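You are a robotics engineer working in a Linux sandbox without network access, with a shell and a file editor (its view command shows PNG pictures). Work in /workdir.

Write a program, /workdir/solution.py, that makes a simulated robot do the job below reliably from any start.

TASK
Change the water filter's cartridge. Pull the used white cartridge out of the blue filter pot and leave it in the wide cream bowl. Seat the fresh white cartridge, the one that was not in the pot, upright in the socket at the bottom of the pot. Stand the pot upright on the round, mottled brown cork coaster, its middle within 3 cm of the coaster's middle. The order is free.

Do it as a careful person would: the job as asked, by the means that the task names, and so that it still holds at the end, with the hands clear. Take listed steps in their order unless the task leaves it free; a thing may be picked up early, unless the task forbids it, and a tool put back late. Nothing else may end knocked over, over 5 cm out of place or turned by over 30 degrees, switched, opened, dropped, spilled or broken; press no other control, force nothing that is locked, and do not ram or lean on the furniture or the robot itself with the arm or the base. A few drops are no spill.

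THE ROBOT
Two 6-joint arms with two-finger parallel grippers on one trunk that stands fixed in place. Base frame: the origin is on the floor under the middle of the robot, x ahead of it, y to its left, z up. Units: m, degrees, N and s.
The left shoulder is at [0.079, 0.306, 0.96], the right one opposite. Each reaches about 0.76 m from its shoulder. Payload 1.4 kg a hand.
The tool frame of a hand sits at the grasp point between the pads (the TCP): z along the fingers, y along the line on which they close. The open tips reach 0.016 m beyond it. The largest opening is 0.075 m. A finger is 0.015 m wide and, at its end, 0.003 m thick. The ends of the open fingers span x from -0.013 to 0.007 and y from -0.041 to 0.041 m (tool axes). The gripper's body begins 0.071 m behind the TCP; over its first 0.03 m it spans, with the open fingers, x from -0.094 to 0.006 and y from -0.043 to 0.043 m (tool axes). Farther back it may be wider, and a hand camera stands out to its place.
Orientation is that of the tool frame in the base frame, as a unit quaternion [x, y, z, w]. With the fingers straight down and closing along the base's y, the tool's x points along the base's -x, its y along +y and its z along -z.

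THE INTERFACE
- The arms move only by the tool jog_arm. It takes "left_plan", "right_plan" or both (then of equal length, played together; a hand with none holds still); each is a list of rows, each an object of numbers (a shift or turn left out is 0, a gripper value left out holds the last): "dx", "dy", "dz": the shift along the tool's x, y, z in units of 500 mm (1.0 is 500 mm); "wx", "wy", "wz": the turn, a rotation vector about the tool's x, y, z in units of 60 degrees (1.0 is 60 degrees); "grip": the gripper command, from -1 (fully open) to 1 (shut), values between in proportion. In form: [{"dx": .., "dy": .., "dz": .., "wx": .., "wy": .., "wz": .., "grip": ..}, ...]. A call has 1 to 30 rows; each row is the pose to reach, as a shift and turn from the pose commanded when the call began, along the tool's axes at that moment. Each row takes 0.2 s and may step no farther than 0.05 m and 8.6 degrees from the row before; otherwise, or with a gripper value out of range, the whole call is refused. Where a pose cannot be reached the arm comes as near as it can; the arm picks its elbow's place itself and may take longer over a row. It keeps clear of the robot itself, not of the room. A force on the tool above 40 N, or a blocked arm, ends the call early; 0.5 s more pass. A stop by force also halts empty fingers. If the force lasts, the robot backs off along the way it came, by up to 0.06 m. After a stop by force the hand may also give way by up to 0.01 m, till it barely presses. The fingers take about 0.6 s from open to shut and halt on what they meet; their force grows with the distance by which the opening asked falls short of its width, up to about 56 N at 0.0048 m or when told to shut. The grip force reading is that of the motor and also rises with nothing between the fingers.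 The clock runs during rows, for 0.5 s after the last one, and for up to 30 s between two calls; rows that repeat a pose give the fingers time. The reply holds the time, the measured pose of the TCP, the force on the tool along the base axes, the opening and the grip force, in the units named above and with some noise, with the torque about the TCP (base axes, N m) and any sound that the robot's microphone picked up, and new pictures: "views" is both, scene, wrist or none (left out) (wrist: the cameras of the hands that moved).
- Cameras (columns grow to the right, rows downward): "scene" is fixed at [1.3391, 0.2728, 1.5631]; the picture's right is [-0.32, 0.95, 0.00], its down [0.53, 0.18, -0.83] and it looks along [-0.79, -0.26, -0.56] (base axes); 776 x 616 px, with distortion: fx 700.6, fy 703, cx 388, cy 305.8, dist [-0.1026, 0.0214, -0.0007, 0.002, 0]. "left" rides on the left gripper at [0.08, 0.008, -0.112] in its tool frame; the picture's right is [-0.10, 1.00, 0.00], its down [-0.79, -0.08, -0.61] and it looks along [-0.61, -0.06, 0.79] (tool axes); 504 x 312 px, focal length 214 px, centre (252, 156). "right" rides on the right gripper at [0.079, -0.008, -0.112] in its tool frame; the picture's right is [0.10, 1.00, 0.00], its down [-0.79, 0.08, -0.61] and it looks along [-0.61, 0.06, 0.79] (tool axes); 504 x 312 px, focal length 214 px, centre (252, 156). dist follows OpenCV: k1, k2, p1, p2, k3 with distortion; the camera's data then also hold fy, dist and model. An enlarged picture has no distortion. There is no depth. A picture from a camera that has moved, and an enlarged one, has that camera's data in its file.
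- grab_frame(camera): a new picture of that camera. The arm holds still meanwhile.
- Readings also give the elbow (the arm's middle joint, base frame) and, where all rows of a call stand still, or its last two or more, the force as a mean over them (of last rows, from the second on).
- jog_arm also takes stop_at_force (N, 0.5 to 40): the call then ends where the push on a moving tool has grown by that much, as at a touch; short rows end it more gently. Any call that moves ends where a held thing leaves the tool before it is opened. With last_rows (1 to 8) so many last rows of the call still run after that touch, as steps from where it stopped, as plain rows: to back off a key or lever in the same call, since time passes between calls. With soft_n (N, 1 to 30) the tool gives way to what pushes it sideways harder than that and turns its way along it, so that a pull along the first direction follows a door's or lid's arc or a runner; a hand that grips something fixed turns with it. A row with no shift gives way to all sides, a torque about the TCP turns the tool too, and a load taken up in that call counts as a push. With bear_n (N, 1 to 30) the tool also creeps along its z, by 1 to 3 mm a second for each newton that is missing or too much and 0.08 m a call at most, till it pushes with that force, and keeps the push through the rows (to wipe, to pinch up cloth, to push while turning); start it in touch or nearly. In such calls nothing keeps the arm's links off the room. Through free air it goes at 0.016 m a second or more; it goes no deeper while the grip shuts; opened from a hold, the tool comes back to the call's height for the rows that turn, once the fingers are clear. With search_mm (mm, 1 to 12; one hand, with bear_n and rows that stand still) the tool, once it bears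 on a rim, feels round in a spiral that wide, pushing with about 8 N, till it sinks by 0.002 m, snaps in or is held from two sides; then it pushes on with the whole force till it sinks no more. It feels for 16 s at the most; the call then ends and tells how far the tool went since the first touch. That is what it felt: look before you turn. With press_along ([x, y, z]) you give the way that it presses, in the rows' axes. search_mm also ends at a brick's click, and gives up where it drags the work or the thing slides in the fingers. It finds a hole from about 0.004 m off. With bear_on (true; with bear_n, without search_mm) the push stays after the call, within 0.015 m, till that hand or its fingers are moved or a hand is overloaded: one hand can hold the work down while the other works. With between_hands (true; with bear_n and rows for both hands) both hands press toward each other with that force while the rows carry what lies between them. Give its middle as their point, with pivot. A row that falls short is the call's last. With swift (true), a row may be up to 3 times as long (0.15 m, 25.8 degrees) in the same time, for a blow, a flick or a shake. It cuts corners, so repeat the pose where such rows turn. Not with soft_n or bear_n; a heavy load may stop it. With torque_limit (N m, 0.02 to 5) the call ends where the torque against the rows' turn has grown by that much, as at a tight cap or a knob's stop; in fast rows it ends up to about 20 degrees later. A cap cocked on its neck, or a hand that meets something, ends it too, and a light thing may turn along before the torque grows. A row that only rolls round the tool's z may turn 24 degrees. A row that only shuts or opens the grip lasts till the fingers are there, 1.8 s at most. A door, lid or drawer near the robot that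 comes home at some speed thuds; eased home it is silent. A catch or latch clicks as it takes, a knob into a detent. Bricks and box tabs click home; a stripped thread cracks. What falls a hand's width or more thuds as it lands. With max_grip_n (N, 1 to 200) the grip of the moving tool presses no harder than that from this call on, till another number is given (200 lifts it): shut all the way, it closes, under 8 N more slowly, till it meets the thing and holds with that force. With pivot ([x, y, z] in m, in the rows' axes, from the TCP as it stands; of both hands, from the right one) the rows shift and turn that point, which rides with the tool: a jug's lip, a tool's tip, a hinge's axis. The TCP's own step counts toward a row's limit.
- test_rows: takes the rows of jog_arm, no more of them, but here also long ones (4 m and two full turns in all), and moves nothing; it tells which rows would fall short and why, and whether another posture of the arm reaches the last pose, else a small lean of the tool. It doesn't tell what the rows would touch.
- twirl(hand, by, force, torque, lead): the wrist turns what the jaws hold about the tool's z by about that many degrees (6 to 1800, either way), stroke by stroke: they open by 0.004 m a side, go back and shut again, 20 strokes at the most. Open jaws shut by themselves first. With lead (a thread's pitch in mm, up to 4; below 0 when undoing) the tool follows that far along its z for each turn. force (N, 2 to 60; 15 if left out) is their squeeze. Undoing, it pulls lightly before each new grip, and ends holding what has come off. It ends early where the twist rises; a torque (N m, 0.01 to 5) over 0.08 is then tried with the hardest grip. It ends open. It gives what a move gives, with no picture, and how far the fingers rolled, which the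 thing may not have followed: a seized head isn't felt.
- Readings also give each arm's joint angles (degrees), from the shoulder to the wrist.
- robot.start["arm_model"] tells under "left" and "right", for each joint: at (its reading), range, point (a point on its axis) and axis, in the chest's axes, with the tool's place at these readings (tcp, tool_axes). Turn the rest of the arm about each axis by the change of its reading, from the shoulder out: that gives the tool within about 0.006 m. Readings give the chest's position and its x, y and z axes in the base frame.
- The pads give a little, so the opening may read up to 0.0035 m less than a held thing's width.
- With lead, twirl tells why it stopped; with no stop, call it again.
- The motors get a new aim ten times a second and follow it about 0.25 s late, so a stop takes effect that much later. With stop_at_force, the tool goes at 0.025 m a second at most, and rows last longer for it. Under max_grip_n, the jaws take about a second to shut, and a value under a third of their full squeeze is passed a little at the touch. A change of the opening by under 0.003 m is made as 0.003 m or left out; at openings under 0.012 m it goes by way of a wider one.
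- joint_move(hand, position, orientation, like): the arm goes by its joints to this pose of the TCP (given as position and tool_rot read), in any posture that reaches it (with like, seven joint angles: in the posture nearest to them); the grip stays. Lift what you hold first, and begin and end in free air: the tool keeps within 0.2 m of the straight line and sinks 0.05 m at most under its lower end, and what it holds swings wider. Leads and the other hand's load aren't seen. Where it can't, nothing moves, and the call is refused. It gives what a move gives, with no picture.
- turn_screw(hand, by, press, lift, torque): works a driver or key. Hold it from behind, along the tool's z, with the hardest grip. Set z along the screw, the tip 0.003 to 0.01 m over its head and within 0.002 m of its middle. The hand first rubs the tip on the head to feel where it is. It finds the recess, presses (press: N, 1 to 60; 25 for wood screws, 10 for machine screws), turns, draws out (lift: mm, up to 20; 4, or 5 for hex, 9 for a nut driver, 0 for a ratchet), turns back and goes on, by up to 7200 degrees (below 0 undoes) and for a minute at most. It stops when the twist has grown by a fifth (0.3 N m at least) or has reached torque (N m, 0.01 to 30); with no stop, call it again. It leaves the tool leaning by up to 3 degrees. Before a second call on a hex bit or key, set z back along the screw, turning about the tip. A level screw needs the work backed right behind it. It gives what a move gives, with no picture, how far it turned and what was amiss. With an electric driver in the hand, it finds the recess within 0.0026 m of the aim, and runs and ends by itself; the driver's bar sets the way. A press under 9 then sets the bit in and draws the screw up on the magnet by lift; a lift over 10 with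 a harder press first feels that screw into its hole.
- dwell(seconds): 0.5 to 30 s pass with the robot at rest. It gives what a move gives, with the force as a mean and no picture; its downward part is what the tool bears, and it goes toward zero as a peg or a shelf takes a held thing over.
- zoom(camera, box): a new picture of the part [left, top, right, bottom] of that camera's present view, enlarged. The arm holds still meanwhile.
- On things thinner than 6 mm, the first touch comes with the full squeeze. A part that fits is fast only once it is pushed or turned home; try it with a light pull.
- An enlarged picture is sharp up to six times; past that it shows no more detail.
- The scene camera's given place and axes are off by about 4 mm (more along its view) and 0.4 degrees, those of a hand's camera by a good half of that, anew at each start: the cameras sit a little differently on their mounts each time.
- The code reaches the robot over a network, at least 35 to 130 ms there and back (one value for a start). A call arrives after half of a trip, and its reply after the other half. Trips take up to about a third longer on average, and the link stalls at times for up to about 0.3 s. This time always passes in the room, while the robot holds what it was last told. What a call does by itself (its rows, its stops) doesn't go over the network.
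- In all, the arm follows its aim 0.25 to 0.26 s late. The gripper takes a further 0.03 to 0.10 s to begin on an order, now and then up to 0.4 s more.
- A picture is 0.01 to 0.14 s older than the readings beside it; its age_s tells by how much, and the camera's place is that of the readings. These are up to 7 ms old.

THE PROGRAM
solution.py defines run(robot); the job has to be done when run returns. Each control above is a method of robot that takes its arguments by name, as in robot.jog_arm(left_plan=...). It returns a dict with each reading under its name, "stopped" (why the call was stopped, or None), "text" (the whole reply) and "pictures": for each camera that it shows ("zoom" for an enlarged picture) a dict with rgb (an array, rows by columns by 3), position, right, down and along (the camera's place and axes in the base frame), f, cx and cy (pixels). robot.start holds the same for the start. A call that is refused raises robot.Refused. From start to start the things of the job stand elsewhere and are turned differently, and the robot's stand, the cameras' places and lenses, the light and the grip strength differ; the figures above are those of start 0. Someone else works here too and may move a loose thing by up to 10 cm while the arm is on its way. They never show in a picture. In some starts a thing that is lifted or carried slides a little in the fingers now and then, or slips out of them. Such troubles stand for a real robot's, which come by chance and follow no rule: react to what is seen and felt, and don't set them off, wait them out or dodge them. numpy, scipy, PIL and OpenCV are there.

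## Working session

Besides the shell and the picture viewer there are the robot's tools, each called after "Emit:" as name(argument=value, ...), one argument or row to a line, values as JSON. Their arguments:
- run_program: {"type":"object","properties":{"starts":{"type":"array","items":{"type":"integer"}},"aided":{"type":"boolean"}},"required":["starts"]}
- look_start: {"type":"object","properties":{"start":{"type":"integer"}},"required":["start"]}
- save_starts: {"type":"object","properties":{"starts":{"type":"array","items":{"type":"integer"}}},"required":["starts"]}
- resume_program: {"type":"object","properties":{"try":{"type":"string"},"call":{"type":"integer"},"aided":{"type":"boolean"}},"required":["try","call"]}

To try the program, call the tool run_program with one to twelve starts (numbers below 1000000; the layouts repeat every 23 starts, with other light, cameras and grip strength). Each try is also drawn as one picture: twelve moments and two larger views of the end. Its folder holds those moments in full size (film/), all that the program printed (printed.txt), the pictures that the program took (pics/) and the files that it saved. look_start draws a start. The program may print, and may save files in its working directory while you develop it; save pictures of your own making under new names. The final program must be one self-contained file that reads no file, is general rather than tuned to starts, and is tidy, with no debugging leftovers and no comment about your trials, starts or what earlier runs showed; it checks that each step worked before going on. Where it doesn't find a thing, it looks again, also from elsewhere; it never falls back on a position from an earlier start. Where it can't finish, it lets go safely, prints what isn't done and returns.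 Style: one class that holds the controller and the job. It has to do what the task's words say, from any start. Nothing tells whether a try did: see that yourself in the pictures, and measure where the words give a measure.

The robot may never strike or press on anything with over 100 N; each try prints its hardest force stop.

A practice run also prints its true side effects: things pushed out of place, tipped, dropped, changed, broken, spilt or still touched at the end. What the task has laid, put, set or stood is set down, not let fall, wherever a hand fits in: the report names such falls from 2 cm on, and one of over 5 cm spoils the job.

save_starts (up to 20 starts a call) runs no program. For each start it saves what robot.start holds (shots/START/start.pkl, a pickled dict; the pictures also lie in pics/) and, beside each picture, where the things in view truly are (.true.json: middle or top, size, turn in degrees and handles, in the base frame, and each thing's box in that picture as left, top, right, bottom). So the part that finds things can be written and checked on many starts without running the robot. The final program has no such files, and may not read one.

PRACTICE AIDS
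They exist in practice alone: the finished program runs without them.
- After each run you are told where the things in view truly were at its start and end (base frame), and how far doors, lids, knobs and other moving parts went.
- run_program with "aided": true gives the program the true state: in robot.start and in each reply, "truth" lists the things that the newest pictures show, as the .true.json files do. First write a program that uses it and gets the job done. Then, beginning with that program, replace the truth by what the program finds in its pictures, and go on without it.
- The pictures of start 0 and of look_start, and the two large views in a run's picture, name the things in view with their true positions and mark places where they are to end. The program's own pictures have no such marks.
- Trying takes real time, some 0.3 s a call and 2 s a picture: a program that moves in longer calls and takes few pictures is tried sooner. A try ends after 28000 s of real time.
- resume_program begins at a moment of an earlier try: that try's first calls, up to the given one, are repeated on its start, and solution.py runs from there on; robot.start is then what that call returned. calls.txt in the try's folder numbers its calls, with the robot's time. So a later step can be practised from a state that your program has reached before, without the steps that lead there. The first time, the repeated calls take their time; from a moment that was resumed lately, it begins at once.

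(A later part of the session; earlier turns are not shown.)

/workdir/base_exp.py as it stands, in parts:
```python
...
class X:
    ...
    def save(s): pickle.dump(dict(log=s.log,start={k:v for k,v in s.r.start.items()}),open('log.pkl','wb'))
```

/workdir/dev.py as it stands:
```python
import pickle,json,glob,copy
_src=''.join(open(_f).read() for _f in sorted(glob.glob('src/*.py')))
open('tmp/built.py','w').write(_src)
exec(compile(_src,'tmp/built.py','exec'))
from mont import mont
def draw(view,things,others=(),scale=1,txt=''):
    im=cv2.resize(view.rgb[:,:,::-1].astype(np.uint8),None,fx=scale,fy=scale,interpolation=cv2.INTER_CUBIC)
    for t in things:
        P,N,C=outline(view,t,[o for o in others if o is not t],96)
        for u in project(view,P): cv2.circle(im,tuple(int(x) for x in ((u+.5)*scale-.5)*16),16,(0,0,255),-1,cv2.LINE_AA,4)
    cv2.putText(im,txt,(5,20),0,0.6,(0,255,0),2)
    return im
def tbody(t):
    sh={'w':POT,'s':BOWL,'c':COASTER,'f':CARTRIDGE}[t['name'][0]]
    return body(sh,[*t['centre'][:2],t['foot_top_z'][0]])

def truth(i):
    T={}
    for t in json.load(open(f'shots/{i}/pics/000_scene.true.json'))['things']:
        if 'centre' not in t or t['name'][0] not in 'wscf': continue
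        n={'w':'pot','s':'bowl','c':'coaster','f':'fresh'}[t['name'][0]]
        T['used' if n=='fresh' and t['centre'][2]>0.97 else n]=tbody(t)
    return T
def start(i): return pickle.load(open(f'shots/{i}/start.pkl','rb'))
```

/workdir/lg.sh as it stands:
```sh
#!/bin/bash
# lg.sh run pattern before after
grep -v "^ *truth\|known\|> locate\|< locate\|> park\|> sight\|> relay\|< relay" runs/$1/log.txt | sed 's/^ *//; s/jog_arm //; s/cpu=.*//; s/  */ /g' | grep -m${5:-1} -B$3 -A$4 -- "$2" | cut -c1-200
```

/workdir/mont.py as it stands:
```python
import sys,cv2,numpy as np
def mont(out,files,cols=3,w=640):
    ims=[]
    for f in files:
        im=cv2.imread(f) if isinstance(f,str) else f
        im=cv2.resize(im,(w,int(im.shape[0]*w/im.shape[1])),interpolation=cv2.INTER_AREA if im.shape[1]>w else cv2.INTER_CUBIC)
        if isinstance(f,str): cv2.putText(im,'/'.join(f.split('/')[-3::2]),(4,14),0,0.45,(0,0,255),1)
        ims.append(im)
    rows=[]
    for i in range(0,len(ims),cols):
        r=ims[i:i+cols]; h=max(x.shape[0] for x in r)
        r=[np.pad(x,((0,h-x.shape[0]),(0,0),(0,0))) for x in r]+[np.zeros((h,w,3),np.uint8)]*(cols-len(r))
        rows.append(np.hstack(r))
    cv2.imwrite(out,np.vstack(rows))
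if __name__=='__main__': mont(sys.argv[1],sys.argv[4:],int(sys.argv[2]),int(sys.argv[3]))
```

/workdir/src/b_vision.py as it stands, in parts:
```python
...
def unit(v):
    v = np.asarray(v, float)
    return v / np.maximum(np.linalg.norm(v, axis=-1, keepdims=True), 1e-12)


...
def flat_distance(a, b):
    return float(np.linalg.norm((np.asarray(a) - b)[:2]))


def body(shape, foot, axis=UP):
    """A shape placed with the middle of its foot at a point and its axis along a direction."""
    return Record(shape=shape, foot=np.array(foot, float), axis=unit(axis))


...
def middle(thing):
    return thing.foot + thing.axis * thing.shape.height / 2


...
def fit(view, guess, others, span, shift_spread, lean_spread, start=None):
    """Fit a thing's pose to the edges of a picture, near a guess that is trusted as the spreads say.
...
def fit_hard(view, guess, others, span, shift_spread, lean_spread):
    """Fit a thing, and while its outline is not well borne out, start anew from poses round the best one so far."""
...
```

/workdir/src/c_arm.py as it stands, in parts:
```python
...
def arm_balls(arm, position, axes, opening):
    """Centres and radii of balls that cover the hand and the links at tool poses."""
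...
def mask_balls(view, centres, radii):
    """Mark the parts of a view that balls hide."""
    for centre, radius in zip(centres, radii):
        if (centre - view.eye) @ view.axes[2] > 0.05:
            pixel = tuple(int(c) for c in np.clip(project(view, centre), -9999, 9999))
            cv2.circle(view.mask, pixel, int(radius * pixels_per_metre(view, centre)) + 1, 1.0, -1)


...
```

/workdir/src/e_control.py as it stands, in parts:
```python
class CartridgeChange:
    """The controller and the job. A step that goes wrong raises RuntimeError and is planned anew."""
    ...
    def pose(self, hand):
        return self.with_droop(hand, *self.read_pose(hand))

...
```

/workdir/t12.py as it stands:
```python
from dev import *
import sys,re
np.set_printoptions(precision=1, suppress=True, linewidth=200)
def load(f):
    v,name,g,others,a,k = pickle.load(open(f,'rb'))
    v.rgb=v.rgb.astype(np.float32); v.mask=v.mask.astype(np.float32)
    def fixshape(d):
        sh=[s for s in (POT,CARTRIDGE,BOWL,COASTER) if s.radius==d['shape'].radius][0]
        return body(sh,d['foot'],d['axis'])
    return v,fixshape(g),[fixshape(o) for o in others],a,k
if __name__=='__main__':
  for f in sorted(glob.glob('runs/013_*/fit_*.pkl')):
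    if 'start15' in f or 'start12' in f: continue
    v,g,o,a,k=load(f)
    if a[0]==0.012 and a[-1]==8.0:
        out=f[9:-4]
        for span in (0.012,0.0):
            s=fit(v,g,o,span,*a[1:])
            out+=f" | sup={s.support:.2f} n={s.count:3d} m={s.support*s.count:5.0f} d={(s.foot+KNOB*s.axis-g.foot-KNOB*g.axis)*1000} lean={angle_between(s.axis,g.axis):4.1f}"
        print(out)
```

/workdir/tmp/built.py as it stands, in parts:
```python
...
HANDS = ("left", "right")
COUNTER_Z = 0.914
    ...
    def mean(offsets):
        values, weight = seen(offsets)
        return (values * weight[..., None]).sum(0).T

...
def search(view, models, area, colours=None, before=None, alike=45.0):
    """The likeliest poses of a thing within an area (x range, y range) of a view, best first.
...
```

Emit:
run_program(
  starts=[38,43,46,47,48,49],
  aided=true,
)

```text
start 38: the program ran to its end; ended at 544 s after 306 calls; force stops 0; side effects: none; picture: runs/024_start38/film.png
truly, at the start (base frame, m): filter cartridge middle [0.531, -0.1, 0.978], turned -90.0 degrees; stoneware fruit bowl middle [0.807, 0.139, 0.948], turned -12.0 degrees; filter cartridge middle [0.808, -0.14, 0.958], turned 119.0 degrees; water filter pot middle [0.531, -0.1, 0.976], turned -90.0 degrees; cork coaster middle [0.502, 0.089, 0.917], turned -86.0 degrees
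truly, at the end (base frame, m): filter cartridge middle [0.776, 0.148, 0.964], turned -49.0 degrees; stoneware fruit bowl middle [0.807, 0.139, 0.948], turned -12.0 degrees; filter cartridge middle [0.808, -0.14, 0.958], turned 119.0 degrees; water filter pot middle [0.503, 0.092, 0.982], turned -67.0 degrees
truly, parts that move: island top drawer slides from 0 (shut) to 440 (open) mm: 0 at the start, 0 to 0 on the way, 0 at the end
TEST: letting go of used toward 147
Trouble: the used cartridge slipped out of the fingers.
Trouble: the fresh cartridge is just out of reach.
Trouble: the fresh cartridge is just out of reach.
Trouble: the fresh cartridge is just out of reach.
Trouble: the fresh cartridge is just out of reach.
Trouble: the fresh cartridge is just out of reach.
Trouble: the fresh cartridge is just out of reach.
Trouble: the fresh cartridge is just out of reach.
Trouble: the fresh cartridge is just out of reach.
Not done: the fresh cartridge is not in the socket.

start 43: the program ran to its end; ended at 573 s after 368 calls; force stops 0; side effects: filter pot is still touched; picture: runs/024_start43/film.png
truly, at the start (base frame, m): filter cartridge middle [0.437, -0.05, 0.978], turned -90.0 degrees; stoneware fruit bowl middle [0.764, 0.094, 0.948], turned -173.0 degrees; filter cartridge middle [0.686, -0.143, 0.958], turned -137.0 degrees; water filter pot middle [0.437, -0.05, 0.976], turned -90.0 degrees; cork coaster middle [0.398, 0.204, 0.917], turned 95.0 degrees
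truly, at the end (base frame, m): filter cartridge middle [0.723, 0.115, 0.964], turned -54.0 degrees; stoneware fruit bowl middle [0.764, 0.094, 0.948], turned -173.0 degrees; water filter pot middle [0.299, 0.408, 1.106], turned 42.0 degrees; cork coaster middle [0.4, 0.202, 0.917], turned 95.0 degrees
truly, parts that move: island top drawer slides from 0 (shut) to 440 (open) mm: 0 at the start, 0 to 0 on the way, 0 at the end
TEST: letting go of fresh toward 133
Trouble: the fresh cartridge slipped out of the fingers.
Trouble: the fingers shut to 0.000 m, not on the fresh cartridge.
Trouble: the fresh cartridge is out of reach.
Trouble: the fingers shut to 0.000 m, not on the fresh cartridge.
Trouble: the fresh cartridge is out of reach.
Trouble: the fresh cartridge cannot be put there as it is held.
Trouble: the fresh cartridge cannot be put there as it is held.
Trouble: the fresh cartridge cannot be put there as it is held.
Trouble: the fresh cartridge cannot be put there as it is held.
Trouble: the fresh cartridge cannot be put there as it is held.
Trouble: the fresh cartridge cannot be put there as it is held.
Trouble: the fresh cartridge cannot be put there as it is held.
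Trouble: the fresh cartridge cannot be put there as it is held.
Trouble: the fresh cartridge cannot be put there as it is held.
Trouble: the fresh cartridge cannot be put there as it is held.
Trouble: the fresh cartridge cannot be put there as it is held.
Trouble: the fresh cartridge cannot be put there as it is held.
Trouble: the fresh cartridge cannot be put there as it is held.
Trouble: the fresh cartridge cannot be put there as it is held.
Trouble: the fresh cartridge cannot be put there as it is held.
Trouble: the fresh cartridge cannot be put there as it is held.
Not done: the fresh cartridge is not in the socket.

start 46: the program ran to its end; ended at 741 s after 421 calls; force stops 0; side effects: none; picture: runs/024_start46/film.png
truly, at the start (base frame, m): filter cartridge middle [0.52, -0.068, 0.978], turned -90.0 degrees; stoneware fruit bowl middle [0.786, 0.087, 0.948], turned -176.0 degrees; filter cartridge middle [0.729, -0.25, 0.958], turned -61.0 degrees; water filter pot middle [0.52, -0.068, 0.976], turned -90.0 degrees; cork coaster middle [0.416, 0.094, 0.917], turned 57.0 degrees
truly, at the end (base frame, m): filter cartridge middle [0.731, 0.111, 0.964], turned -72.0 degrees; stoneware fruit bowl middle [0.786, 0.087, 0.948], turned -176.0 degrees; filter cartridge middle [0.573, 0.063, 0.958], turned -3.0 degrees; cartridge seat in the filter pot top [0.405, 0.098, 0.939], turned -80.0 degrees; water filter pot middle [0.405, 0.098, 0.982], turned -80.0 degrees; cork coaster middle [0.417, 0.094, 0.917], turned 57.0 degrees
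truly, parts that move: island top drawer slides from 0 (shut) to 440 (open) mm: 0 at the start, 0 to 0 on the way, 0 at the end
Trouble: something is in the way of the pot.
Trouble: something is in the way of the pot.
TEST: letting go of fresh toward 216
Trouble: the fresh cartridge slipped out of the fingers.
, *a, **k)
  File "solution.py", line 1142, in locate
    best = self.confirm(camera, name, self.things[name])
  File "solution.py", line 1079, in confirm
    view, span = (view, 0.0) if view else (self.picture(camera, guess, 0.027), 0.012)
                                           ~~~~~~~~~~~~^^^^^^^^^^^^^^^^^^^^^^
  File "solution.py", line 973, in picture
    view = make_view(self.robot.zoom(camera=camera, box=[int(b) for b in box])["pictures"]["zoom"])
                     ^^^^^^^^^^^^^^^
  File "solution.py", line 1818, in _limited
    raise KeyError("call limit")
KeyError: 'call limit'

start 47: the program ran to its end; ended at 482 s after 279 calls; force stops 0; side effects: none; picture: runs/024_start47/film.png
truly, at the start (base frame, m): filter cartridge middle [0.439, 0.0, 0.978], turned -90.0 degrees; stoneware fruit bowl middle [0.766, 0.255, 0.948], turned -91.0 degrees; filter cartridge middle [0.608, -0.036, 0.958], turned -106.0 degrees; water filter pot middle [0.439, 0.0, 0.976], turned -90.0 degrees; cork coaster middle [0.366, 0.188, 0.917], turned 178.0 degrees
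truly, at the end (base frame, m): filter cartridge middle [0.707, 0.264, 0.964], turned -51.0 degrees; stoneware fruit bowl middle [0.766, 0.255, 0.948], turned -91.0 degrees; filter cartridge middle [0.363, 0.189, 0.984], turned -96.0 degrees; water filter pot middle [0.362, 0.19, 0.982], turned -65.0 degrees
truly, parts that move: island top drawer slides from 0 (shut) to 440 (open) mm: 0 at the start, 0 to 0 on the way, 0 at the end
TEST: letting go of fresh toward 103
Trouble: the fresh cartridge slipped out of the fingers.
Not found: the coaster.
Not done: the pot is not on the coaster.

start 48: the program ran to its end; ended at 327 s after 199 calls; force stops 0; side effects: none; picture: runs/024_start48/film.png
truly, at the start (base frame, m): filter cartridge middle [0.427, -0.05, 0.978], turned -90.0 degrees; stoneware fruit bowl middle [0.727, 0.243, 0.948], turned -102.0 degrees; filter cartridge middle [0.545, -0.11, 0.958], turned -21.0 degrees; cartridge seat in the filter pot top [0.427, -0.05, 0.933], turned -90.0 degrees; water filter pot middle [0.427, -0.05, 0.976], turned -90.0 degrees; cork coaster middle [0.405, 0.11, 0.917], turned 80.0 degrees
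truly, at the end (base frame, m): filter cartridge middle [0.7, 0.243, 0.964], turned -34.0 degrees; stoneware fruit bowl middle [0.727, 0.243, 0.948], turned -102.0 degrees; filter cartridge middle [0.408, 0.114, 0.984], turned -46.0 degrees; cartridge seat in the filter pot top [0.407, 0.115, 0.939], turned -67.0 degrees; water filter pot middle [0.407, 0.115, 0.982], turned -67.0 degrees
truly, parts that move: island top drawer slides from 0 (shut) to 440 (open) mm: 0 at the start, 0 to 0 on the way, 0 at the end
TEST: letting go of fresh toward 200
Trouble: the fresh cartridge slipped out of the fingers.
The job is done.

start 49: the program ran to its end; ended at 974 s after 421 calls; force stops 0; side effects: none; picture: runs/024_start49/film.png
truly, at the start (base frame, m): filter cartridge middle [0.52, -0.083, 0.978], turned -90.0 degrees; stoneware fruit bowl middle [0.763, 0.208, 0.948], turned 68.0 degrees; filter cartridge middle [0.701, -0.158, 0.958], turned -7.0 degrees; water filter pot middle [0.52, -0.083, 0.976], turned -90.0 degrees; cork coaster middle [0.454, 0.147, 0.917], turned 151.0 degrees
truly, at the end (base frame, m): filter cartridge middle [0.499, -0.059, 0.958], turned -20.0 degrees; stoneware fruit bowl middle [0.763, 0.208, 0.948], turned 68.0 degrees; filter cartridge middle [0.719, 0.204, 0.964], turned 22.0 degrees; cartridge seat in the filter pot top [0.457, 0.12, 0.939], turned -40.0 degrees; water filter pot middle [0.457, 0.12, 0.982], turned -40.0 degrees
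truly, parts that move: island top drawer slides from 0 (shut) to 440 (open) mm: 0 at the start, 0 to 0 on the way, 0 at the end
TEST: letting go of used toward 96
Trouble: the used cartridge slipped out of the fingers.
Trouble: the used cartridge is not where it was seen.
ine 1182, in scan
    found = self.locate(name, hand)
  File "solution.py", line 1771, in g
    r = f(self, *a, **k)
  File "solution.py", line 1149, in locate
    for guess in self.candidates(camera, name):
                 ~~~~~~~~~~~~~~~^^^^^^^^^^^^^^
  File "solution.py", line 1124, in candidates
    view = self.picture(camera)
  File "solution.py", line 975, in picture
    view = make_view(self.robot.grab_frame(camera=camera)["pictures"][camera])
                     ^^^^^^^^^^^^^^^^^^^^^
  File "solution.py", line 1818, in _limited
    raise KeyError("call limit")
KeyError: 'call limit'
```

```bash
cd /workdir; cat > ev.sh <<'E'
#!/bin/bash
# ev.sh run : top-level events
grep "^> \|^! \|^  > carry\|^    > carry\|> scan \|< scan \|< choose\|< plan_relay\|! send\|! travel\|! lift" runs/$1/log.txt | grep -v "> recover\|> park\|> survey" | sed 's/^ *//; s/  */ /g; s/cpu.*//; s/RuntimeError//; s/, height.*//' | cut -c1-${2:-130} | uniq
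E
chmod +x ev.sh; ./ev.sh 024_start49; grep -n "known used\|known fresh\|truth filter" runs/024_start49/log.txt | sed 's/  */ /g' | awk 'NR>8' | cut -c1-120 | awk '!s[substr($0,index($0,":"),45)]++' | head -40
```

```text
> scan_pot fresh
> scan fresh points
< scan False 
> move_pot
> carry pot plan_coaster coaster
< choose_grip {cost=0.0733, hand=left, pose=([ 0.4665 -0.1432 1.0265] z=[ 0.5104 -0.5712 -0.6428])
< choose_grip {cost=0.0733, hand=left, pose=([ 0.5536 -0.0352 1.0265] z=[ 0.6387 -0.423 -0.6428])
< choose_grip {cost=0.0960, hand=left, pose=([ 0.5545 -0.0298 1.0265] z=[ 0.642 -0.4179 -0.6428])
> scan_pot fresh
> scan fresh points
< scan False 
> discard_used
> carry used plan_bowl bowl
< choose_grip {cost=0.5635, hand=left, pose=([0.4514 0.1232 1.022 ] z=[ 0.6443 -0.2913 -0.7071])
< choose_grip {cost=0.4872, hand=left, pose=([0.4536 0.13 1.0217] z=[ 0.649 -0.2807 -0.7071])
< choose_grip {cost=0.5529, hand=left, pose=([0.4548 0.1314 1.0217] z=[ 0.6501 -0.278 -0.7071])
! lift: ('the used cartridge slipped out of the fingers')
! discard_used: ('the used cartridge slipped out of the fingers')
> scan_pot used
> scan used points
< scan True 
> scan_pot used
> scan used points
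< scan True 
> scan_pot fresh
> scan fresh points
< scan True 
> discard_used
> carry used plan_bowl bowl
< choose_grip {cost=3.4117, hand=right, pose=([ 0.6957 -0.1671 0.996 ] z=[ 0.8477 0.1771 -0.5 ])
< choose_grip {cost=3.4312, hand=right, pose=([ 0.6999 -0.1569 0.996 ] z=[ 0.8452 0.189 -0.5 ])
! discard_used: ('the used cartridge is not where it was seen')
> discard_used
> carry used plan_bowl bowl
< choose_grip {cost=1.2932, hand=left, pose=([ 0.6413 -0.155 0.999 ] z=[ 0.7687 -0.6019 -0.2164])
< choose_grip {cost=1.4120, hand=left, pose=([ 0.6434 -0.1576 1. ] z=[ 0.7748 -0.6079 -0.1736])
< choose_grip {cost=0.9391, hand=left, pose=([ 0.6385 -0.1509 0.999 ] z=[ 0.7699 -0.6003 -0.2164])
> seat_fresh
> carry pot f
< choose_grip {cost=0.0021, hand=left, pose=([0.471 0.1861 1.031 ] z=[ 0.675 -0.2107 -0.7071])
< choose_grip {cost=0.0518, hand=left, pose=([0.4717 0.1945 1.031 ] z=[ 0.6788 -0.198 -0.7071])
< choose_grip {cost=0.0122, hand=left, pose=([0.4713 0.1966 1.031 ] z=[ 0.6797 -0.1951 -0.7071])
> scan_pot fresh
> scan fresh points
< scan True 
> seat_fresh
< plan_relay <[ 0.49 -0.06 0.914] [0. 0. 1.]> 
> carry fresh f
< choose_grip {cost=1.9071, hand=left, pose=([0.4805 0.0735 1.0076] z=[ 0.2295 -0.3549 -0.9063])
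< choose_grip {cost=1.5314, hand=left, pose=([0.482 0.0811 1.0053] z=[ 0.2355 -0.3509 -0.9063])
< choose_grip {cost=1.5040, hand=left, pose=([0.4855 0.0813 1.0053] z=[ 0.2368 -0.35 -0.9063])
> scan_pot fresh
> scan fresh points
! scan_pot: KeyError('call limit')
100: truth filter cartridge' [0.701, -0.158, 0.958] [0.914, 1.002] {'tilt': 0}
169: truth filter cartridge [0.524, -0.081, 0.997] [0.952, 1.043] {'tilt': 2}
184: truth filter cartridge [0.45, 0.137, 1.027] [0.983, 1.071] {'tilt': 0}
233: known used <[0.4514 0.1232 0.94 ] [0. 0. 1.]>
234: truth filter cartridge [0.455, 0.133, 0.984] [0.94, 1.028] {'tilt': 0}
362: truth filter cartridge [0.46, 0.112, 0.982] [0.936, 1.029] {'tilt': 58}
541: known fresh <[0.449 0.1377 0.9579] [ 0.168 -0.8272 0.5362]>
542: known used <[ 0.6413 -0.155 0.914 ] [0. 0. 1.]>
545: truth filter cartridge' [0.648, -0.15, 0.958] [0.914, 1.002] {'tilt': 0}
583: truth filter cartridge' [0.632, -0.138, 0.986] [0.942, 1.031] {'tilt': 1}
597: truth filter cartridge' [0.717, 0.201, 0.996] [0.951, 1.041] {'tilt': 1}
637: known fresh <[0.449 0.1376 0.9579] [ 0.168 -0.8272 0.5362]>
638: known used <[0.7114 0.1967 0.914 ] [0. 0. 1.]>
641: truth filter cartridge' [0.719, 0.204, 0.964] [0.92, 1.008] {'tilt': 0}
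678: truth filter cartridge [0.451, 0.117, 1.004] [0.955, 1.052] {'tilt': 55}
688: truth filter cartridge [0.469, 0.113, 1.03] [0.98, 1.08] {'tilt': 52}
730: truth filter cartridge [0.47, 0.104, 0.984] [0.935, 1.033] {'tilt': 52}
766: known fresh <[0.445 0.1198 0.9554] [ 0.476 -0.6243 0.6194]>
813: truth filter cartridge [0.459, 0.117, 1.101] [1.047, 1.155] {'tilt': 42}
823: truth filter cartridge [0.501, -0.058, 0.974] [0.928, 1.021] {'tilt': 5}
868: truth filter cartridge [0.499, -0.059, 0.958] [0.914, 1.002] {'tilt': 0}
```

View /workdir/runs/024_start49/film.png

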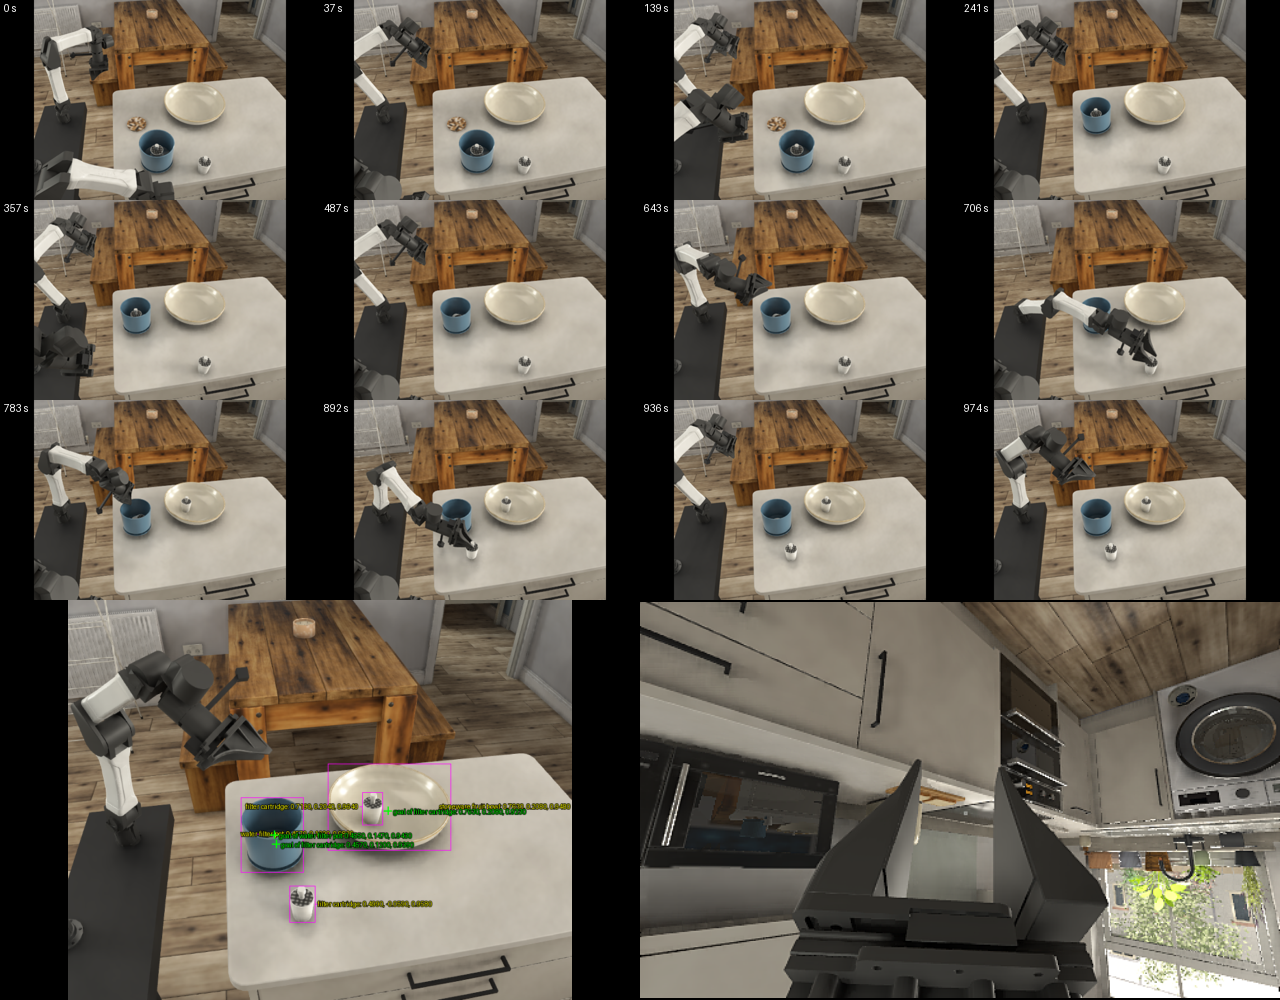

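```bash
cd /workdir; cat t4.py; grep "fit\|locate" runs/024_start49/log.txt | head -30 | sed 's/^ *//; s/  */ /g'
```

```text
from dev import *
import sys,time
for i in range(int(sys.argv[1]),int(sys.argv[2])):
    s=start(i); T=truth(i); t0=time.time()
    c=CartridgeChange(Record(start=s,grab_frame=lambda camera:s))
    o=f'{i:2d}'; bad=False
    for n in ('pot','bowl','coaster','fresh'):
        g=next(c.candidates('scene',n),None)
        e=flat_distance(g.foot,T[n].foot)*1e3 if g and n in T else -1
        if g: c.place(n,g)
        bad|=e>26 or e<0; o+=f' | {n[:4]} {e:3.0f}'
    if bad or i%20==0: print(o,'%.1fs'%(time.time()-t0),flush=True)
> locate pot
fit[1] pot d=[-0.1075 0.2208 -1.5306] lean=1.3 sup=0.64 n=207
< locate True cpu=1.0
> locate bowl
fit[2] bowl d=[ 1.3763 2.9359 -3.004 ] lean=1.1 sup=0.79 n=95
< locate True cpu=0.8
> locate coaster
fit[3] coaster d=[-0.1538 -0.7015 -0.3082] lean=1.8 sup=0.71 n=96
< locate True cpu=0.7
> locate fresh
fit[4] used d=[ 0.0659 0.6389 -0.1268] lean=0.7 sup=0.54 n=189
fit[5] used d=[ 0.9647 -7.7447 21.1626] lean=29.6 sup=0.32 n=154
fit[6] used d=[ 2.1128 5.1045 -12.439 ] lean=16.8 sup=0.37 n=196
fit[7] used d=[-0.3604 -0.7377 0.6733] lean=0.9 sup=0.39 n=196
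< locate False cpu=22.4
> locate pot
fit[8] pot d=[ 0.7778 1.1108 -2.1245] lean=0.9 sup=0.67 n=222
fit[9] pot d=[-0.3017 -2.6352 -2.2437] lean=0.9 sup=0.64 n=222
fit[10] pot d=[ 0.2806 -3.4896 -2.0446] lean=1.1 sup=0.57 n=222
fit[11] pot d=[ 0.1024 -4.5548 -2.0402] lean=1.1 sup=0.57 n=222
fit[12] pot d=[ 0.1824 -4.5857 -2.0226] lean=1.1 sup=0.55 n=222
< locate True cpu=2.7
> locate bowl
fit[13] bowl d=[-0.2801 0.0264 -2.922 ] lean=1.1 sup=0.78 n=95
< locate True cpu=0.1
> locate coaster
fit[14] coaster d=[ 0.0776 -0.0009 -0.3079] lean=1.8 sup=0.69 n=96
fit[15] coaster d=[-0.1329 -0.7036 -0.3122] lean=1.8 sup=0.70 n=96
< locate True cpu=0.5
> locate fresh
```

```bash
cd /workdir; python3 mont.py tmp/m.png 4 380 runs/024_start49/fit_001.jpg runs/024_start49/fit_002.jpg runs/024_start49/fit_003.jpg runs/024_start49/fit_004.jpg; python3 - <<'E'
from t12 import *
s=start(49); T=truth(49)
for k,n in ((1,'pot'),(2,'bowl'),(3,'coaster'),(4,'fresh')):
    v,g,o,a,kw=load(f'runs/024_start49/fit_{k:03d}.pkl')
    r=fit(v,g,o,*a); h=fit_hard(v,g,o,*a); f=fit_hard(v,g,o,a[0],(0.03,0.03,0.03),5.0)
    print(n,a,'%.2f %.2f %.2f'%(r.support,h.support,f.support),(r.foot-T[n].foot)*1000,(f.foot-T[n].foot)*1000,f.axis*57)
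print({k:v for k,v in s['pictures']['scene'].items() if k!='rgb'})
E
```

```text
pot (0.012, (0.02, 0.02, 0.001), 1.0) 0.64 0.64 0.90 [ -6.2 -16.1  -1.5] [-4.6 -9.3 -9. ] [ 0.4  0.5 57. ]
bowl (0.012, (0.02, 0.02, 0.001), 1.0) 0.79 0.80 1.00 [ -9.1 -17.6  -3. ] [ -2.3  -1.4 -17.5] [-0.1 -0.  57. ]
coaster (0.012, (0.02, 0.02, 0.001), 1.0) 0.71 0.72 0.99 [ -5.3 -18.8  -0.3] [ -4.7  -3.1 -16.8] [ 0.3  0.4 57. ]
fresh (0.012, (0.02, 0.02, 0.001), 1.0) 0.54 0.54 0.89 [ -7.3 -12.9  -0.1] [ -1.6  -2.3 -19.8] [ 0.6  1.1 57. ]
{'position': array([ 0.4, -0.6,  1.7]), 'right': array([ 1. , -0.2,  0. ]), 'down': array([-0.1, -0.6, -0.8]), 'along': array([ 0.1,  0.8, -0.6]), 'f': 692.4, 'cx': 388.0, 'cy': 305.8, 'fy': 694.8, 'dist': array([-0.1,  0. , -0. ,  0. ,  0. ]), 'model': 'radial', 'age_s': 0.114}
```

View /workdir/tmp/m.png

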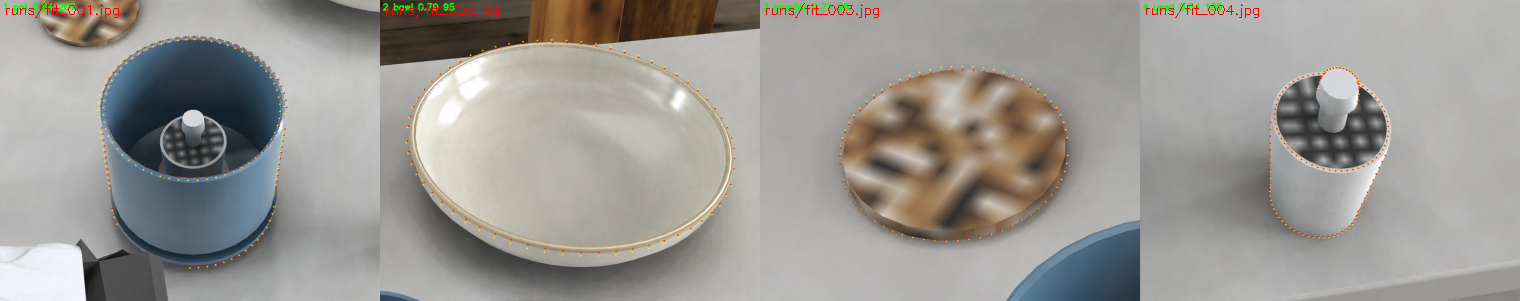

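```bash
cd /workdir; cat > t19.py <<'E'
from t12 import *
R=[]
for i in range(80):
    s=start(i); T=truth(i)
    if len(T)<5: continue
    me=CartridgeChange(Record(start=s)); v=me.scene
    for hand in HANDS: mask_balls(v,*arm_balls(me.arms[hand],*me.pose(hand),0.075))
    row=[i]
    def f(n,hs,v=v):
        o=[t for k,t in T.items() if k!=n]
        g=fit(v,T[n],o,0.03,(0.02,0.02,0.001),1.0)
        return g if hs==0.001 else fit_hard(v,body(g.shape,[*g.foot[:2],COUNTER_Z]),o,0.0,(0.02,0.02,hs),1.0)
    names=('bowl','pot','coaster','fresh')
    a=[f(n,0.001) for n in names]; b=[f(n,0.02) for n in names]
    dz=COUNTER_Z-b[0].foot[2]
    v2=Record(**{**vars(v),'eye':v.eye+v.axes[2]*dz/v.axes[2][2]})
    c=[f(n,0.001,v2) for n in names]
    R.append([i,*[(t.foot[2]-COUNTER_Z)*1e3 for t in b],*[flat_distance(t.foot,T[n].foot)*1e3 for t,n in zip(a,names)],*[flat_distance(t.foot,T[n].foot)*1e3 for t,n in zip(c,names)],*[t.support*100 for t in a],*[t.support*100 for t in c],*[t.count for t in a]])
R=np.array(R); np.save('tmp/R19.npy',R)
np.set_printoptions(precision=1)
print('dz mean',R[:,1:5].mean(0),'sd',R[:,1:5].std(0),'diff to bowl sd',(R[:,2:5]-R[:,1:2]).std(0))
for t,sl in (('err before',slice(5,9)),('err after',slice(9,13))): print(t,np.percentile(R[:,sl],[50,90,100],axis=0).T.ravel())
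for t,sl in (('sup before',slice(13,17)),('sup after',slice(17,21))): print(t,np.percentile(R[:,sl],[50,10,0],axis=0).T.ravel())
print(R[np.argsort(-np.abs(R[:,1]))[:8]].round().astype(int))
E
timeout 570 python3 t19.py
```

```text
dz mean [ 4.5 -7.5 -5.3 -2.6] sd [5.6 6.7 4.7 4.7] diff to bowl sd [6.5 5.2 5.9]
err before [ 6.9 14.  23.   6.5 12.1 19.5  7.1 15.  19.7  6.6 11.8 20.2]
err after [ 7.4 14.2 22.9  6.8 13.4 20.1  7.2 15.  21.1  7.2 14.  20. ]
sup before [87.  76.3 66.  87.5 77.8 69.7 97.9 85.7 68.2 89.  76.8 58.8]
sup after [95.  86.5 71.  87.6 75.1 62.4 96.5 86.3 69.1 88.2 76.5 61.2]
[[ 46  20   7   7   0  11  19  19  14  16  18  16  19  66  83  96  93  98  90  99  93  95 222  96 197]
 [ 21  15  -2   3  -2   4  10  11   9  10  11  10  11  83  87 100  96  94  88  98  95  95 222  96 199]
 [ 65  15  -3  -3  -2   4   8   8   9   8   6   9   4  81  93  96  72  81  87  89  69  95 220  96 189]
 [ 42  13  -4  -1   0  12  10  11   9  11  13  12  14  73  90  85  90  90  92  79  87  97 222  74 197]
 [ 25  13   3   2   4  11   4   4   2  10   8   6   9  78  84  84  96  97  90  83  97  97 222  58 191]
 [ 75  13   0  -2  -2  10   6   8   5   7   9   8   9  79  87  94  98  95  81  86  96  95 222  83 197]
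 [ 62  12  -2  -2  -3  15  12  15  10  13  14  15  13  80  88  98  97  95  89  98  94  95 222  96 199]
 [ 22  12  -2  -2  -1   7   4   6   2   5   7   7   7  78  93  98  89  91  95  92  86  95 222  81 197]]
```

```bash
cd /workdir; cat > t20.py <<'E'
from t12 import *
import os
A=[]
for run in sorted(glob.glob('runs/013_*')+glob.glob('runs/02[24]_*')):
    if not os.path.exists(run+'/calls.pkl'): continue
    st=pickle.load(open(run+'/calls.pkl','rb'))[0]; eye0=np.array(st['pictures']['scene']['position'])
    pot=[t for t in st['truth'] if t['name'].startswith('water')][0]['centre']
    L=open(run+'/log.txt').read().split('\n'); base=None; out=run[5:]
    for j,l in enumerate(L):
        m=re.search(r"truth water filter pot (\[.*?\])",l)
        if m: pot=eval(m[1])
        m=re.match(r"\s*fit\[(\d+)\] pot",l)
        if not m: continue
        kind='align' if '> align_scene' in L[j-1] else 'load' if '> sight_load' in L[j-1] else None
        if not kind: continue
        v,g,o,a,k=load(f'{run}/fit_{int(m[1]):03d}.pkl')
        if np.linalg.norm(v.eye-eye0)>0.1: continue
        T=pot
        if kind=='load':
            for l2 in L[j+1:j+8]:
                m2=re.search(r"truth water filter pot (\[.*?\])",l2)
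                if m2: T=eval(m2[1]); break
        s=fit_hard(v,g,o,a[0],(0.02,)*3,a[2]); u=unit(middle(s)-v.eye)
        e=(middle(s)-(v.eye-eye0)-T)*1e3
        if kind=='align' and base is None: base=e; out+=f" align {e@u:5.1f} s={s.support:.2f}"
        elif kind=='load' and base is not None:
            d=e-base; out+=f" | {d@u:5.1f} {np.linalg.norm(d-(d@u)*u):3.1f} {s.support:.2f}"; A.append((d@u,e@u))
    print(out[:150],flush=True)
print(np.mean(A,0),np.std(A,0))
E
timeout 570 python3 t20.py
```

```text
013_start0 align  -6.3 s=0.79
013_start1 align  -8.3 s=0.83
013_start11 align  -2.4 s=0.92
013_start12 align  -3.6 s=0.78
013_start13 align   2.0 s=0.85
013_start14 align   4.2 s=0.80
013_start15 align  -1.5 s=0.70
013_start18 align  -3.0 s=0.90
013_start19 align -21.2 s=0.84
013_start4 align  -8.6 s=0.92
013_start6 align  -1.5 s=0.90
013_start8 align  -2.5 s=0.74
022_start29 align  -1.7 s=0.91 |   0.6 0.4 0.83
022_start32 align   0.3 s=0.88 |   1.8 0.3 0.89 |   1.8 0.2 0.87
022_start37 align  -0.5 s=0.81 |  -4.0 0.6 0.72 |   0.2 1.3 0.68
022_start38 align  -5.6 s=0.69 |  -3.3 0.8 0.60 |   6.9 1.5 0.84
022_start42 align  -4.2 s=0.91 |   0.4 0.6 0.83 |   0.7 0.5 0.85
022_start43 align  -9.1 s=0.89 |  -0.1 0.3 0.83 |   0.3 0.6 0.87
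022_start44 align  -1.5 s=0.68 |   8.7 1.2 0.77 |   4.2 2.7 0.81
022_start45 align   7.9 s=0.80 | -11.3 0.8 0.78 | -10.5 2.0 0.85
024_start38 align  -5.3 s=0.72 |   1.8 0.3 0.62 |   5.7 1.6 0.81
024_start43 align  -9.1 s=0.83 |  -0.4 0.7 0.81 |  -2.4 1.2 0.87
024_start46 align -13.0 s=0.89 |  -1.1 0.4 0.85 |  -2.3 0.5 0.80 |  -2.2 0.8 0.87 |  -1.1 0.1 0.87 |  -1.4 0.6 0.85 |  -1.9 0.6 0.85 |   1.3 0.7 0.77 
024_start47 align -10.0 s=0.86 |   1.0 0.5 0.86 |  -0.9 1.1 0.86
024_start48 align  -5.1 s=0.79 |  -0.8 0.4 0.79 |  -1.2 1.0 0.84
024_start49 align   1.4 s=0.90 |  -0.5 0.3 0.85 |   2.1 0.8 0.75 |   0.4 1.4 0.82 |   2.7 1.4 0.85
[-0.1 -5.3] [3.7 6. ]
```

```bash
cd /workdir; ./ev.sh 024_start47 | grep -v choose; grep "fit.* coaster\|known coaster\|known pot\|truth water" runs/024_start47/log.txt | sed 's/^ *//; s/  */ /g' | cut -c1-110 | tail -32
```

```text
> move_pot
> carry pot plan_coaster coaster
> scan_pot coaster
> scan coaster points
< scan False 
> scan coaster points
< scan False 
> discard_used
> carry used plan_bowl bowl
> scan_pot coaster
> scan coaster points
< scan False 
> scan coaster points
< scan False 
> seat_fresh
! seat_fresh: ('the fresh cartridge slipped out of the fingers')
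> scan_pot fresh
> scan fresh points
< scan True 
> scan_pot coaster
> scan coaster points
< scan False 
> scan coaster points
< scan False 
> seat_fresh
> scan_pot coaster
> scan coaster points
< scan False 
> scan coaster points
< scan False 
> let_go
known pot <[ 0.4385 -0.0081 0.914 ] [0. 0. 1.]>
known coaster <[0.3659 0.1811 0.914 ] [0. 0. 1.]>
truth water filter pot [0.439, 0.0, 0.976] [0.914, 1.038] {'tilt': 0}
fit[7] coaster d=[ 0.0113 -0.0025 -0.1073] lean=0.3 sup=0.96 n=96
known pot <[ 0.4387 -0.008 0.914 ] [0. 0. 1.]>
known coaster <[0.366 0.1811 0.914 ] [0. 0. 1.]>
truth water filter pot [0.439, 0.0, 0.976] [0.914, 1.038] {'tilt': 0}
truth water filter pot [0.437, -0.002, 0.999] [0.931, 1.066] {'tilt': 4}
fit[13] coaster d=[0.0036 0.0536 0.0031] lean=0.0 sup=0.85 n=40
truth water filter pot [0.361, 0.187, 1.005] [0.942, 1.069] {'tilt': 1}
fit[21] coaster d=[ 4.9566 12.9369 -0.0042] lean=0.0 sup=0.15 n=29
known pot <[0.3666 0.1992 0.92 ] [0. 0. 1.]>
truth water filter pot [0.361, 0.19, 0.982] [0.92, 1.044] {'tilt': 0}
known pot <[0.3664 0.199 0.92 ] [0. 0. 1.]>
truth water filter pot [0.361, 0.19, 0.982] [0.92, 1.044] {'tilt': 0}
known pot <[0.3664 0.199 0.92 ] [0. 0. 1.]>
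truth water filter pot [0.361, 0.19, 0.982] [0.92, 1.044] {'tilt': 0}
known pot <[0.3663 0.1991 0.92 ] [0. 0. 1.]>
truth water filter pot [0.361, 0.19, 0.982] [0.92, 1.044] {'tilt': 0}
fit[52] coaster d=[-0.2429 4.4985 2.1218] lean=1.2 sup=0.26 n=96
truth water filter pot [0.361, 0.191, 0.982] [0.92, 1.044] {'tilt': 0}
known pot <[0.3663 0.199 0.92 ] [0. 0. 1.]>
truth water filter pot [0.361, 0.191, 0.982] [0.92, 1.044] {'tilt': 0}
known pot <[0.3665 0.1992 0.92 ] [0. 0. 1.]>
truth water filter pot [0.361, 0.191, 0.982] [0.92, 1.044] {'tilt': 0}
truth water filter pot [0.361, 0.19, 0.982] [0.92, 1.044] {'tilt': 0}
truth water filter pot [0.362, 0.19, 0.982] [0.92, 1.044] {'tilt': 0}
known pot <[0.3674 0.1987 0.92 ] [0. 0. 1.]>
truth water filter pot [0.362, 0.19, 0.982] [0.92, 1.044] {'tilt': 0}
known pot <[0.3673 0.1989 0.92 ] [0. 0. 1.]>
truth water filter pot [0.362, 0.19, 0.982] [0.92, 1.044] {'tilt': 0}
fit[100] coaster d=[-1.0734 0.9196 -0.8194] lean=1.5 sup=0.32 n=96
```

```bash
cd /workdir; ./ev.sh 024_start43 | head -48 | tail -36; ./lg.sh 024_start43 "cannot be put" 42 3 | cut -c1-170
```

```text
> carry fresh f
< choose_grip {cost=0.1000, hand=right, pose=([ 0.6879 -0.1306 0.996 ] z=[ 0.8361 0.2256 -0.5 ])
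< choose_grip {cost=0.1000, hand=right, pose=([ 0.6924 -0.1411 0.996 ] z=[ 0.8399 0.2111 -0.5 ])
< choose_grip {cost=0.1018, hand=right, pose=([ 0.689 -0.1415 0.996 ] z=[ 0.8398 0.2117 -0.5 ])
> seat_fresh
< choose_grip {cost=0.0005, hand=left, pose=([ 0.4128 -0.0481 0.996 ] z=[ 0.5036 -0.4964 -0.7071])
< choose_grip {cost=0.0005, hand=left, pose=([ 0.4119 -0.0499 0.996 ] z=[ 0.5017 -0.4983 -0.7071])
< choose_grip {cost=0.0055, hand=left, pose=([ 0.4101 -0.0493 0.996 ] z=[ 0.5008 -0.4992 -0.7071])
! seat_fresh: ('the fresh cartridge slipped out of the fingers')
> scan_pot fresh
> scan fresh points
< scan True 
> seat_fresh
< plan_relay <[ 0.45 -0.06 0.914] [0. 0. 1.]> 
> carry fresh f
< choose_grip {cost=1.2661, hand=left, pose=([0.431 0.1885 1.0087] z=[ 0.356 -0.3511 -0.866 ])
< choose_grip {cost=1.1936, hand=left, pose=([0.4338 0.1801 1.0093] z=[ 0.295 -0.3027 -0.9063])
< choose_grip {cost=1.1341, hand=left, pose=([0.4259 0.1832 1.0093] z=[ 0.2956 -0.302 -0.9063])
! seat_fresh: ('the fingers shut to 0.000 m, not on the fresh cartridge')
> seat_fresh
< plan_relay <[0.53 0.02 0.914] [0. 0. 1.]> 
> carry fresh f
< choose_grip {cost=1.2592, hand=left, pose=([0.4315 0.1869 1.0093] z=[ 0.2997 -0.2979 -0.9063])
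! seat_fresh: ('the fresh cartridge is out of reach')
> seat_fresh
< plan_relay <[0.481 0.091 0.934] [-0.7036 -0.7036 0.0993]> 
> carry fresh f
< choose_grip {cost=2.5896, hand=left, pose=([0.4166 0.2067 0.9867] z=[ 0.4071 -0.4041 -0.8192])
< choose_grip {cost=0.7213, hand=left, pose=([0.4306 0.1837 1.0207] z=[ 0.61 -0.3576 -0.7071])
< choose_grip {cost=0.6932, hand=left, pose=([0.4257 0.1846 1.0207] z=[ 0.6095 -0.3584 -0.7071])
! seat_fresh: ('the fingers shut to 0.000 m, not on the fresh cartridge')
> seat_fresh
< plan_relay <[ 0.41 -0.02 0.914] [0. 0. 1.]> 
> carry fresh f
< choose_grip {cost=0.9279, hand=left, pose=([0.431 0.1903 1.0217] z=[ 0.3019 -0.2957 -0.9063])
! seat_fresh: ('the fresh cartridge is out of reach')
> seat_fresh
> plan_relay fresh plan_socket 10.0000
< plan_relay <[ 0.41 -0.0162 0.934 ] [-0. -0.9951 0.0993]> 
> carry fresh f
> pick fresh f
> approach fresh f
> choose_grip fresh f
< choose_grip {cost=2.9337, hand=left, pose=([0.4162 0.2074 0.988 ] z=[ 0.3231 -0.5557 -0.766 ]), height=0.0450, opening=0.0640} 
#206 left n=3 t=358.3 p=[0.3045, 0.4143, 1.1257] F=[0.3, -1.1, -1.2] w=0.064 g=0.1 
> travel left ([0.4441 0.2029 1.1752] z=[ 0.6677 -0.1717 -0.7244])
#207 left n=25 t=364.2 p=[0.4401, 0.205, 1.1668] F=[-2.9, 1.6, -2.7] w=0.064 g=0.1 
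fit[82] pot d=[ 1.5146 -5.7761 -5.2316] lean=2.2 sup=0.64 n=147
< sight view drop=-6.6 twist=[-1.1502 -4.3484 0. ] thing=<[0.4082 0.2145 0.92 ] [0. 0. 1.]> 
fit[83] used d=[ 0.7695 -1.2571 -4.4507] lean=0.9 sup=0.84 n=186
> choose_grip fresh f ['left']
< choose_grip {cost=3.1781, hand=left, pose=([0.4209 0.198 0.9832] z=[ 0.3113 -0.5624 -0.766 ]), height=0.0450, opening=0.0640} 
> travel left ([0.4085 0.2204 1.0138] z=[ 0.3113 -0.5624 -0.766 ]) 0.0200
#209 left n=18 t=370.1 p=[0.4081, 0.2205, 1.0104] F=[1.5, -0.2, 1.8] w=0.064 g=0.0 
fit[84] pot d=[-6.6483 -1.5818 2.9573] lean=1.2 sup=0.49 n=58
< sight view drop=-1.9 twist=[ 0.7781 -3.4286 0. ] thing=<[0.4005 0.217 0.92 ] [0. 0. 1.]> 
> choose_grip fresh f ['left'] {cost=3.1781, hand=left, pose=([0.4209 0.198 0.9832] z=[ 0.3113 -0.5624 -0.766 ]), height=0.0450, opening=0.0640}
< choose_grip {cost=2.7915, hand=left, pose=([0.4132 0.2004 0.9832] z=[ 0.3117 -0.5622 -0.766 ]), height=0.0450, opening=0.0640} 
#211 left n=3 t=372.1 p=[0.4122, 0.2124, 1.0062] F=[0.9, 1.5, 7.3] w=0.0635 g=0.1 
#212 left n=3 t=373.4 p=[0.4131, 0.2118, 1.0059] F=[1.5, 2.8, 11.5] w=0.0633 g=0.0 
#213 left n=3 t=374.6 p=[0.4165, 0.2106, 1.0039] F=[0.8, 3.7, 14.1] w=0.0626 g=0.2 
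#214 left n=3 t=375.8 p=[0.4165, 0.2103, 1.0033] F=[-3.2, 2.7, 15.1] w=0.0625 g=0.1 
#215 left n=8 t=378.0 p=[0.4186, 0.2067, 0.9985] F=[-3.6, 8.3, 22.5] w=0.0625 g=0.0 
#216 left n=7 t=380.0 p=[0.4199, 0.2056, 1.0034] F=[-0.5, 2.0, 9.0] w=0.0626 g=0.1 
#217 left n=7 t=382.0 p=[0.4211, 0.2036, 1.0031] F=[-2.3, 5.7, 18.5] w=0.0627 g=0.1 
#218 left n=7 t=384.0 p=[0.4209, 0.1853, 0.9668] F=[1.2, -0.2, 8.8] w=0.0627 g=0.1 
#219 left n=7 t=386.0 p=[0.4136, 0.1933, 0.9669] F=[2.4, -1.9, 2.4] w=0.0626 g=0.1 
< approach {cost=2.7915, hand=left, pose=([0.4132 0.2004 0.9832] z=[ 0.3117 -0.5622 -0.766 ]), height=0.0450, opening=0.0640} 
#220 left n=3 t=387.9 p=[0.4078, 0.1979, 0.9637] F=[5.0, -1.6, 3.5] w=0.05 g=58.6 
> lift left
#221 left n=6 t=389.6 p=[0.3943, 0.2035, 0.9692] F=[-0.3, -0.1, -2.8] w=0.05 g=59.1 
#222 left n=9 t=392.1 p=[0.3965, 0.2179, 1.013] F=[-0.6, -0.4, -2.1] w=0.05 g=59.1 
#223 left n=3 t=393.2 p=[0.4013, 0.2148, 1.0183] F=[-0.2, -0.6, -2.8] w=0.05 g=59.1 
#224 left n=10 t=395.9 p=[0.404, 0.2134, 1.0926] F=[-4.5, 0.0, -4.6] w=0.05 g=59.4 
fit[85] used d=[-5.9264 -3.7846 2.9869] lean=7.5 sup=0.97 n=133
< sight_load None load=<[ 0.0374 -0.0068 -0.019 ] [-0.9934 0.0951 0.0638]> knob=[-44.0993 1.0108 -13.7922] world=<[0.3819 0.2486 1.0856] [ 0.3843 -0.7214 0.5762]> 
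< pick left load=<[ 0.0374 -0.0068 -0.019 ] [-0.9934 0.0951 0.0638]> knob=[-44.0993 1.0108 -13.7922] world=<[0.3819 0.2486 1.0856] [ 0.3843 -0.7214 0.5762]> 
> put left f None
! put: RuntimeError('the fresh cartridge cannot be put there as it is held')
! carry: RuntimeError('the fresh cartridge cannot be put there as it is held')
! relay: RuntimeError('the fresh cartridge cannot be put there as it is held')
! seat_fresh: RuntimeError('the fresh cartridge cannot be put there as it is held')
```

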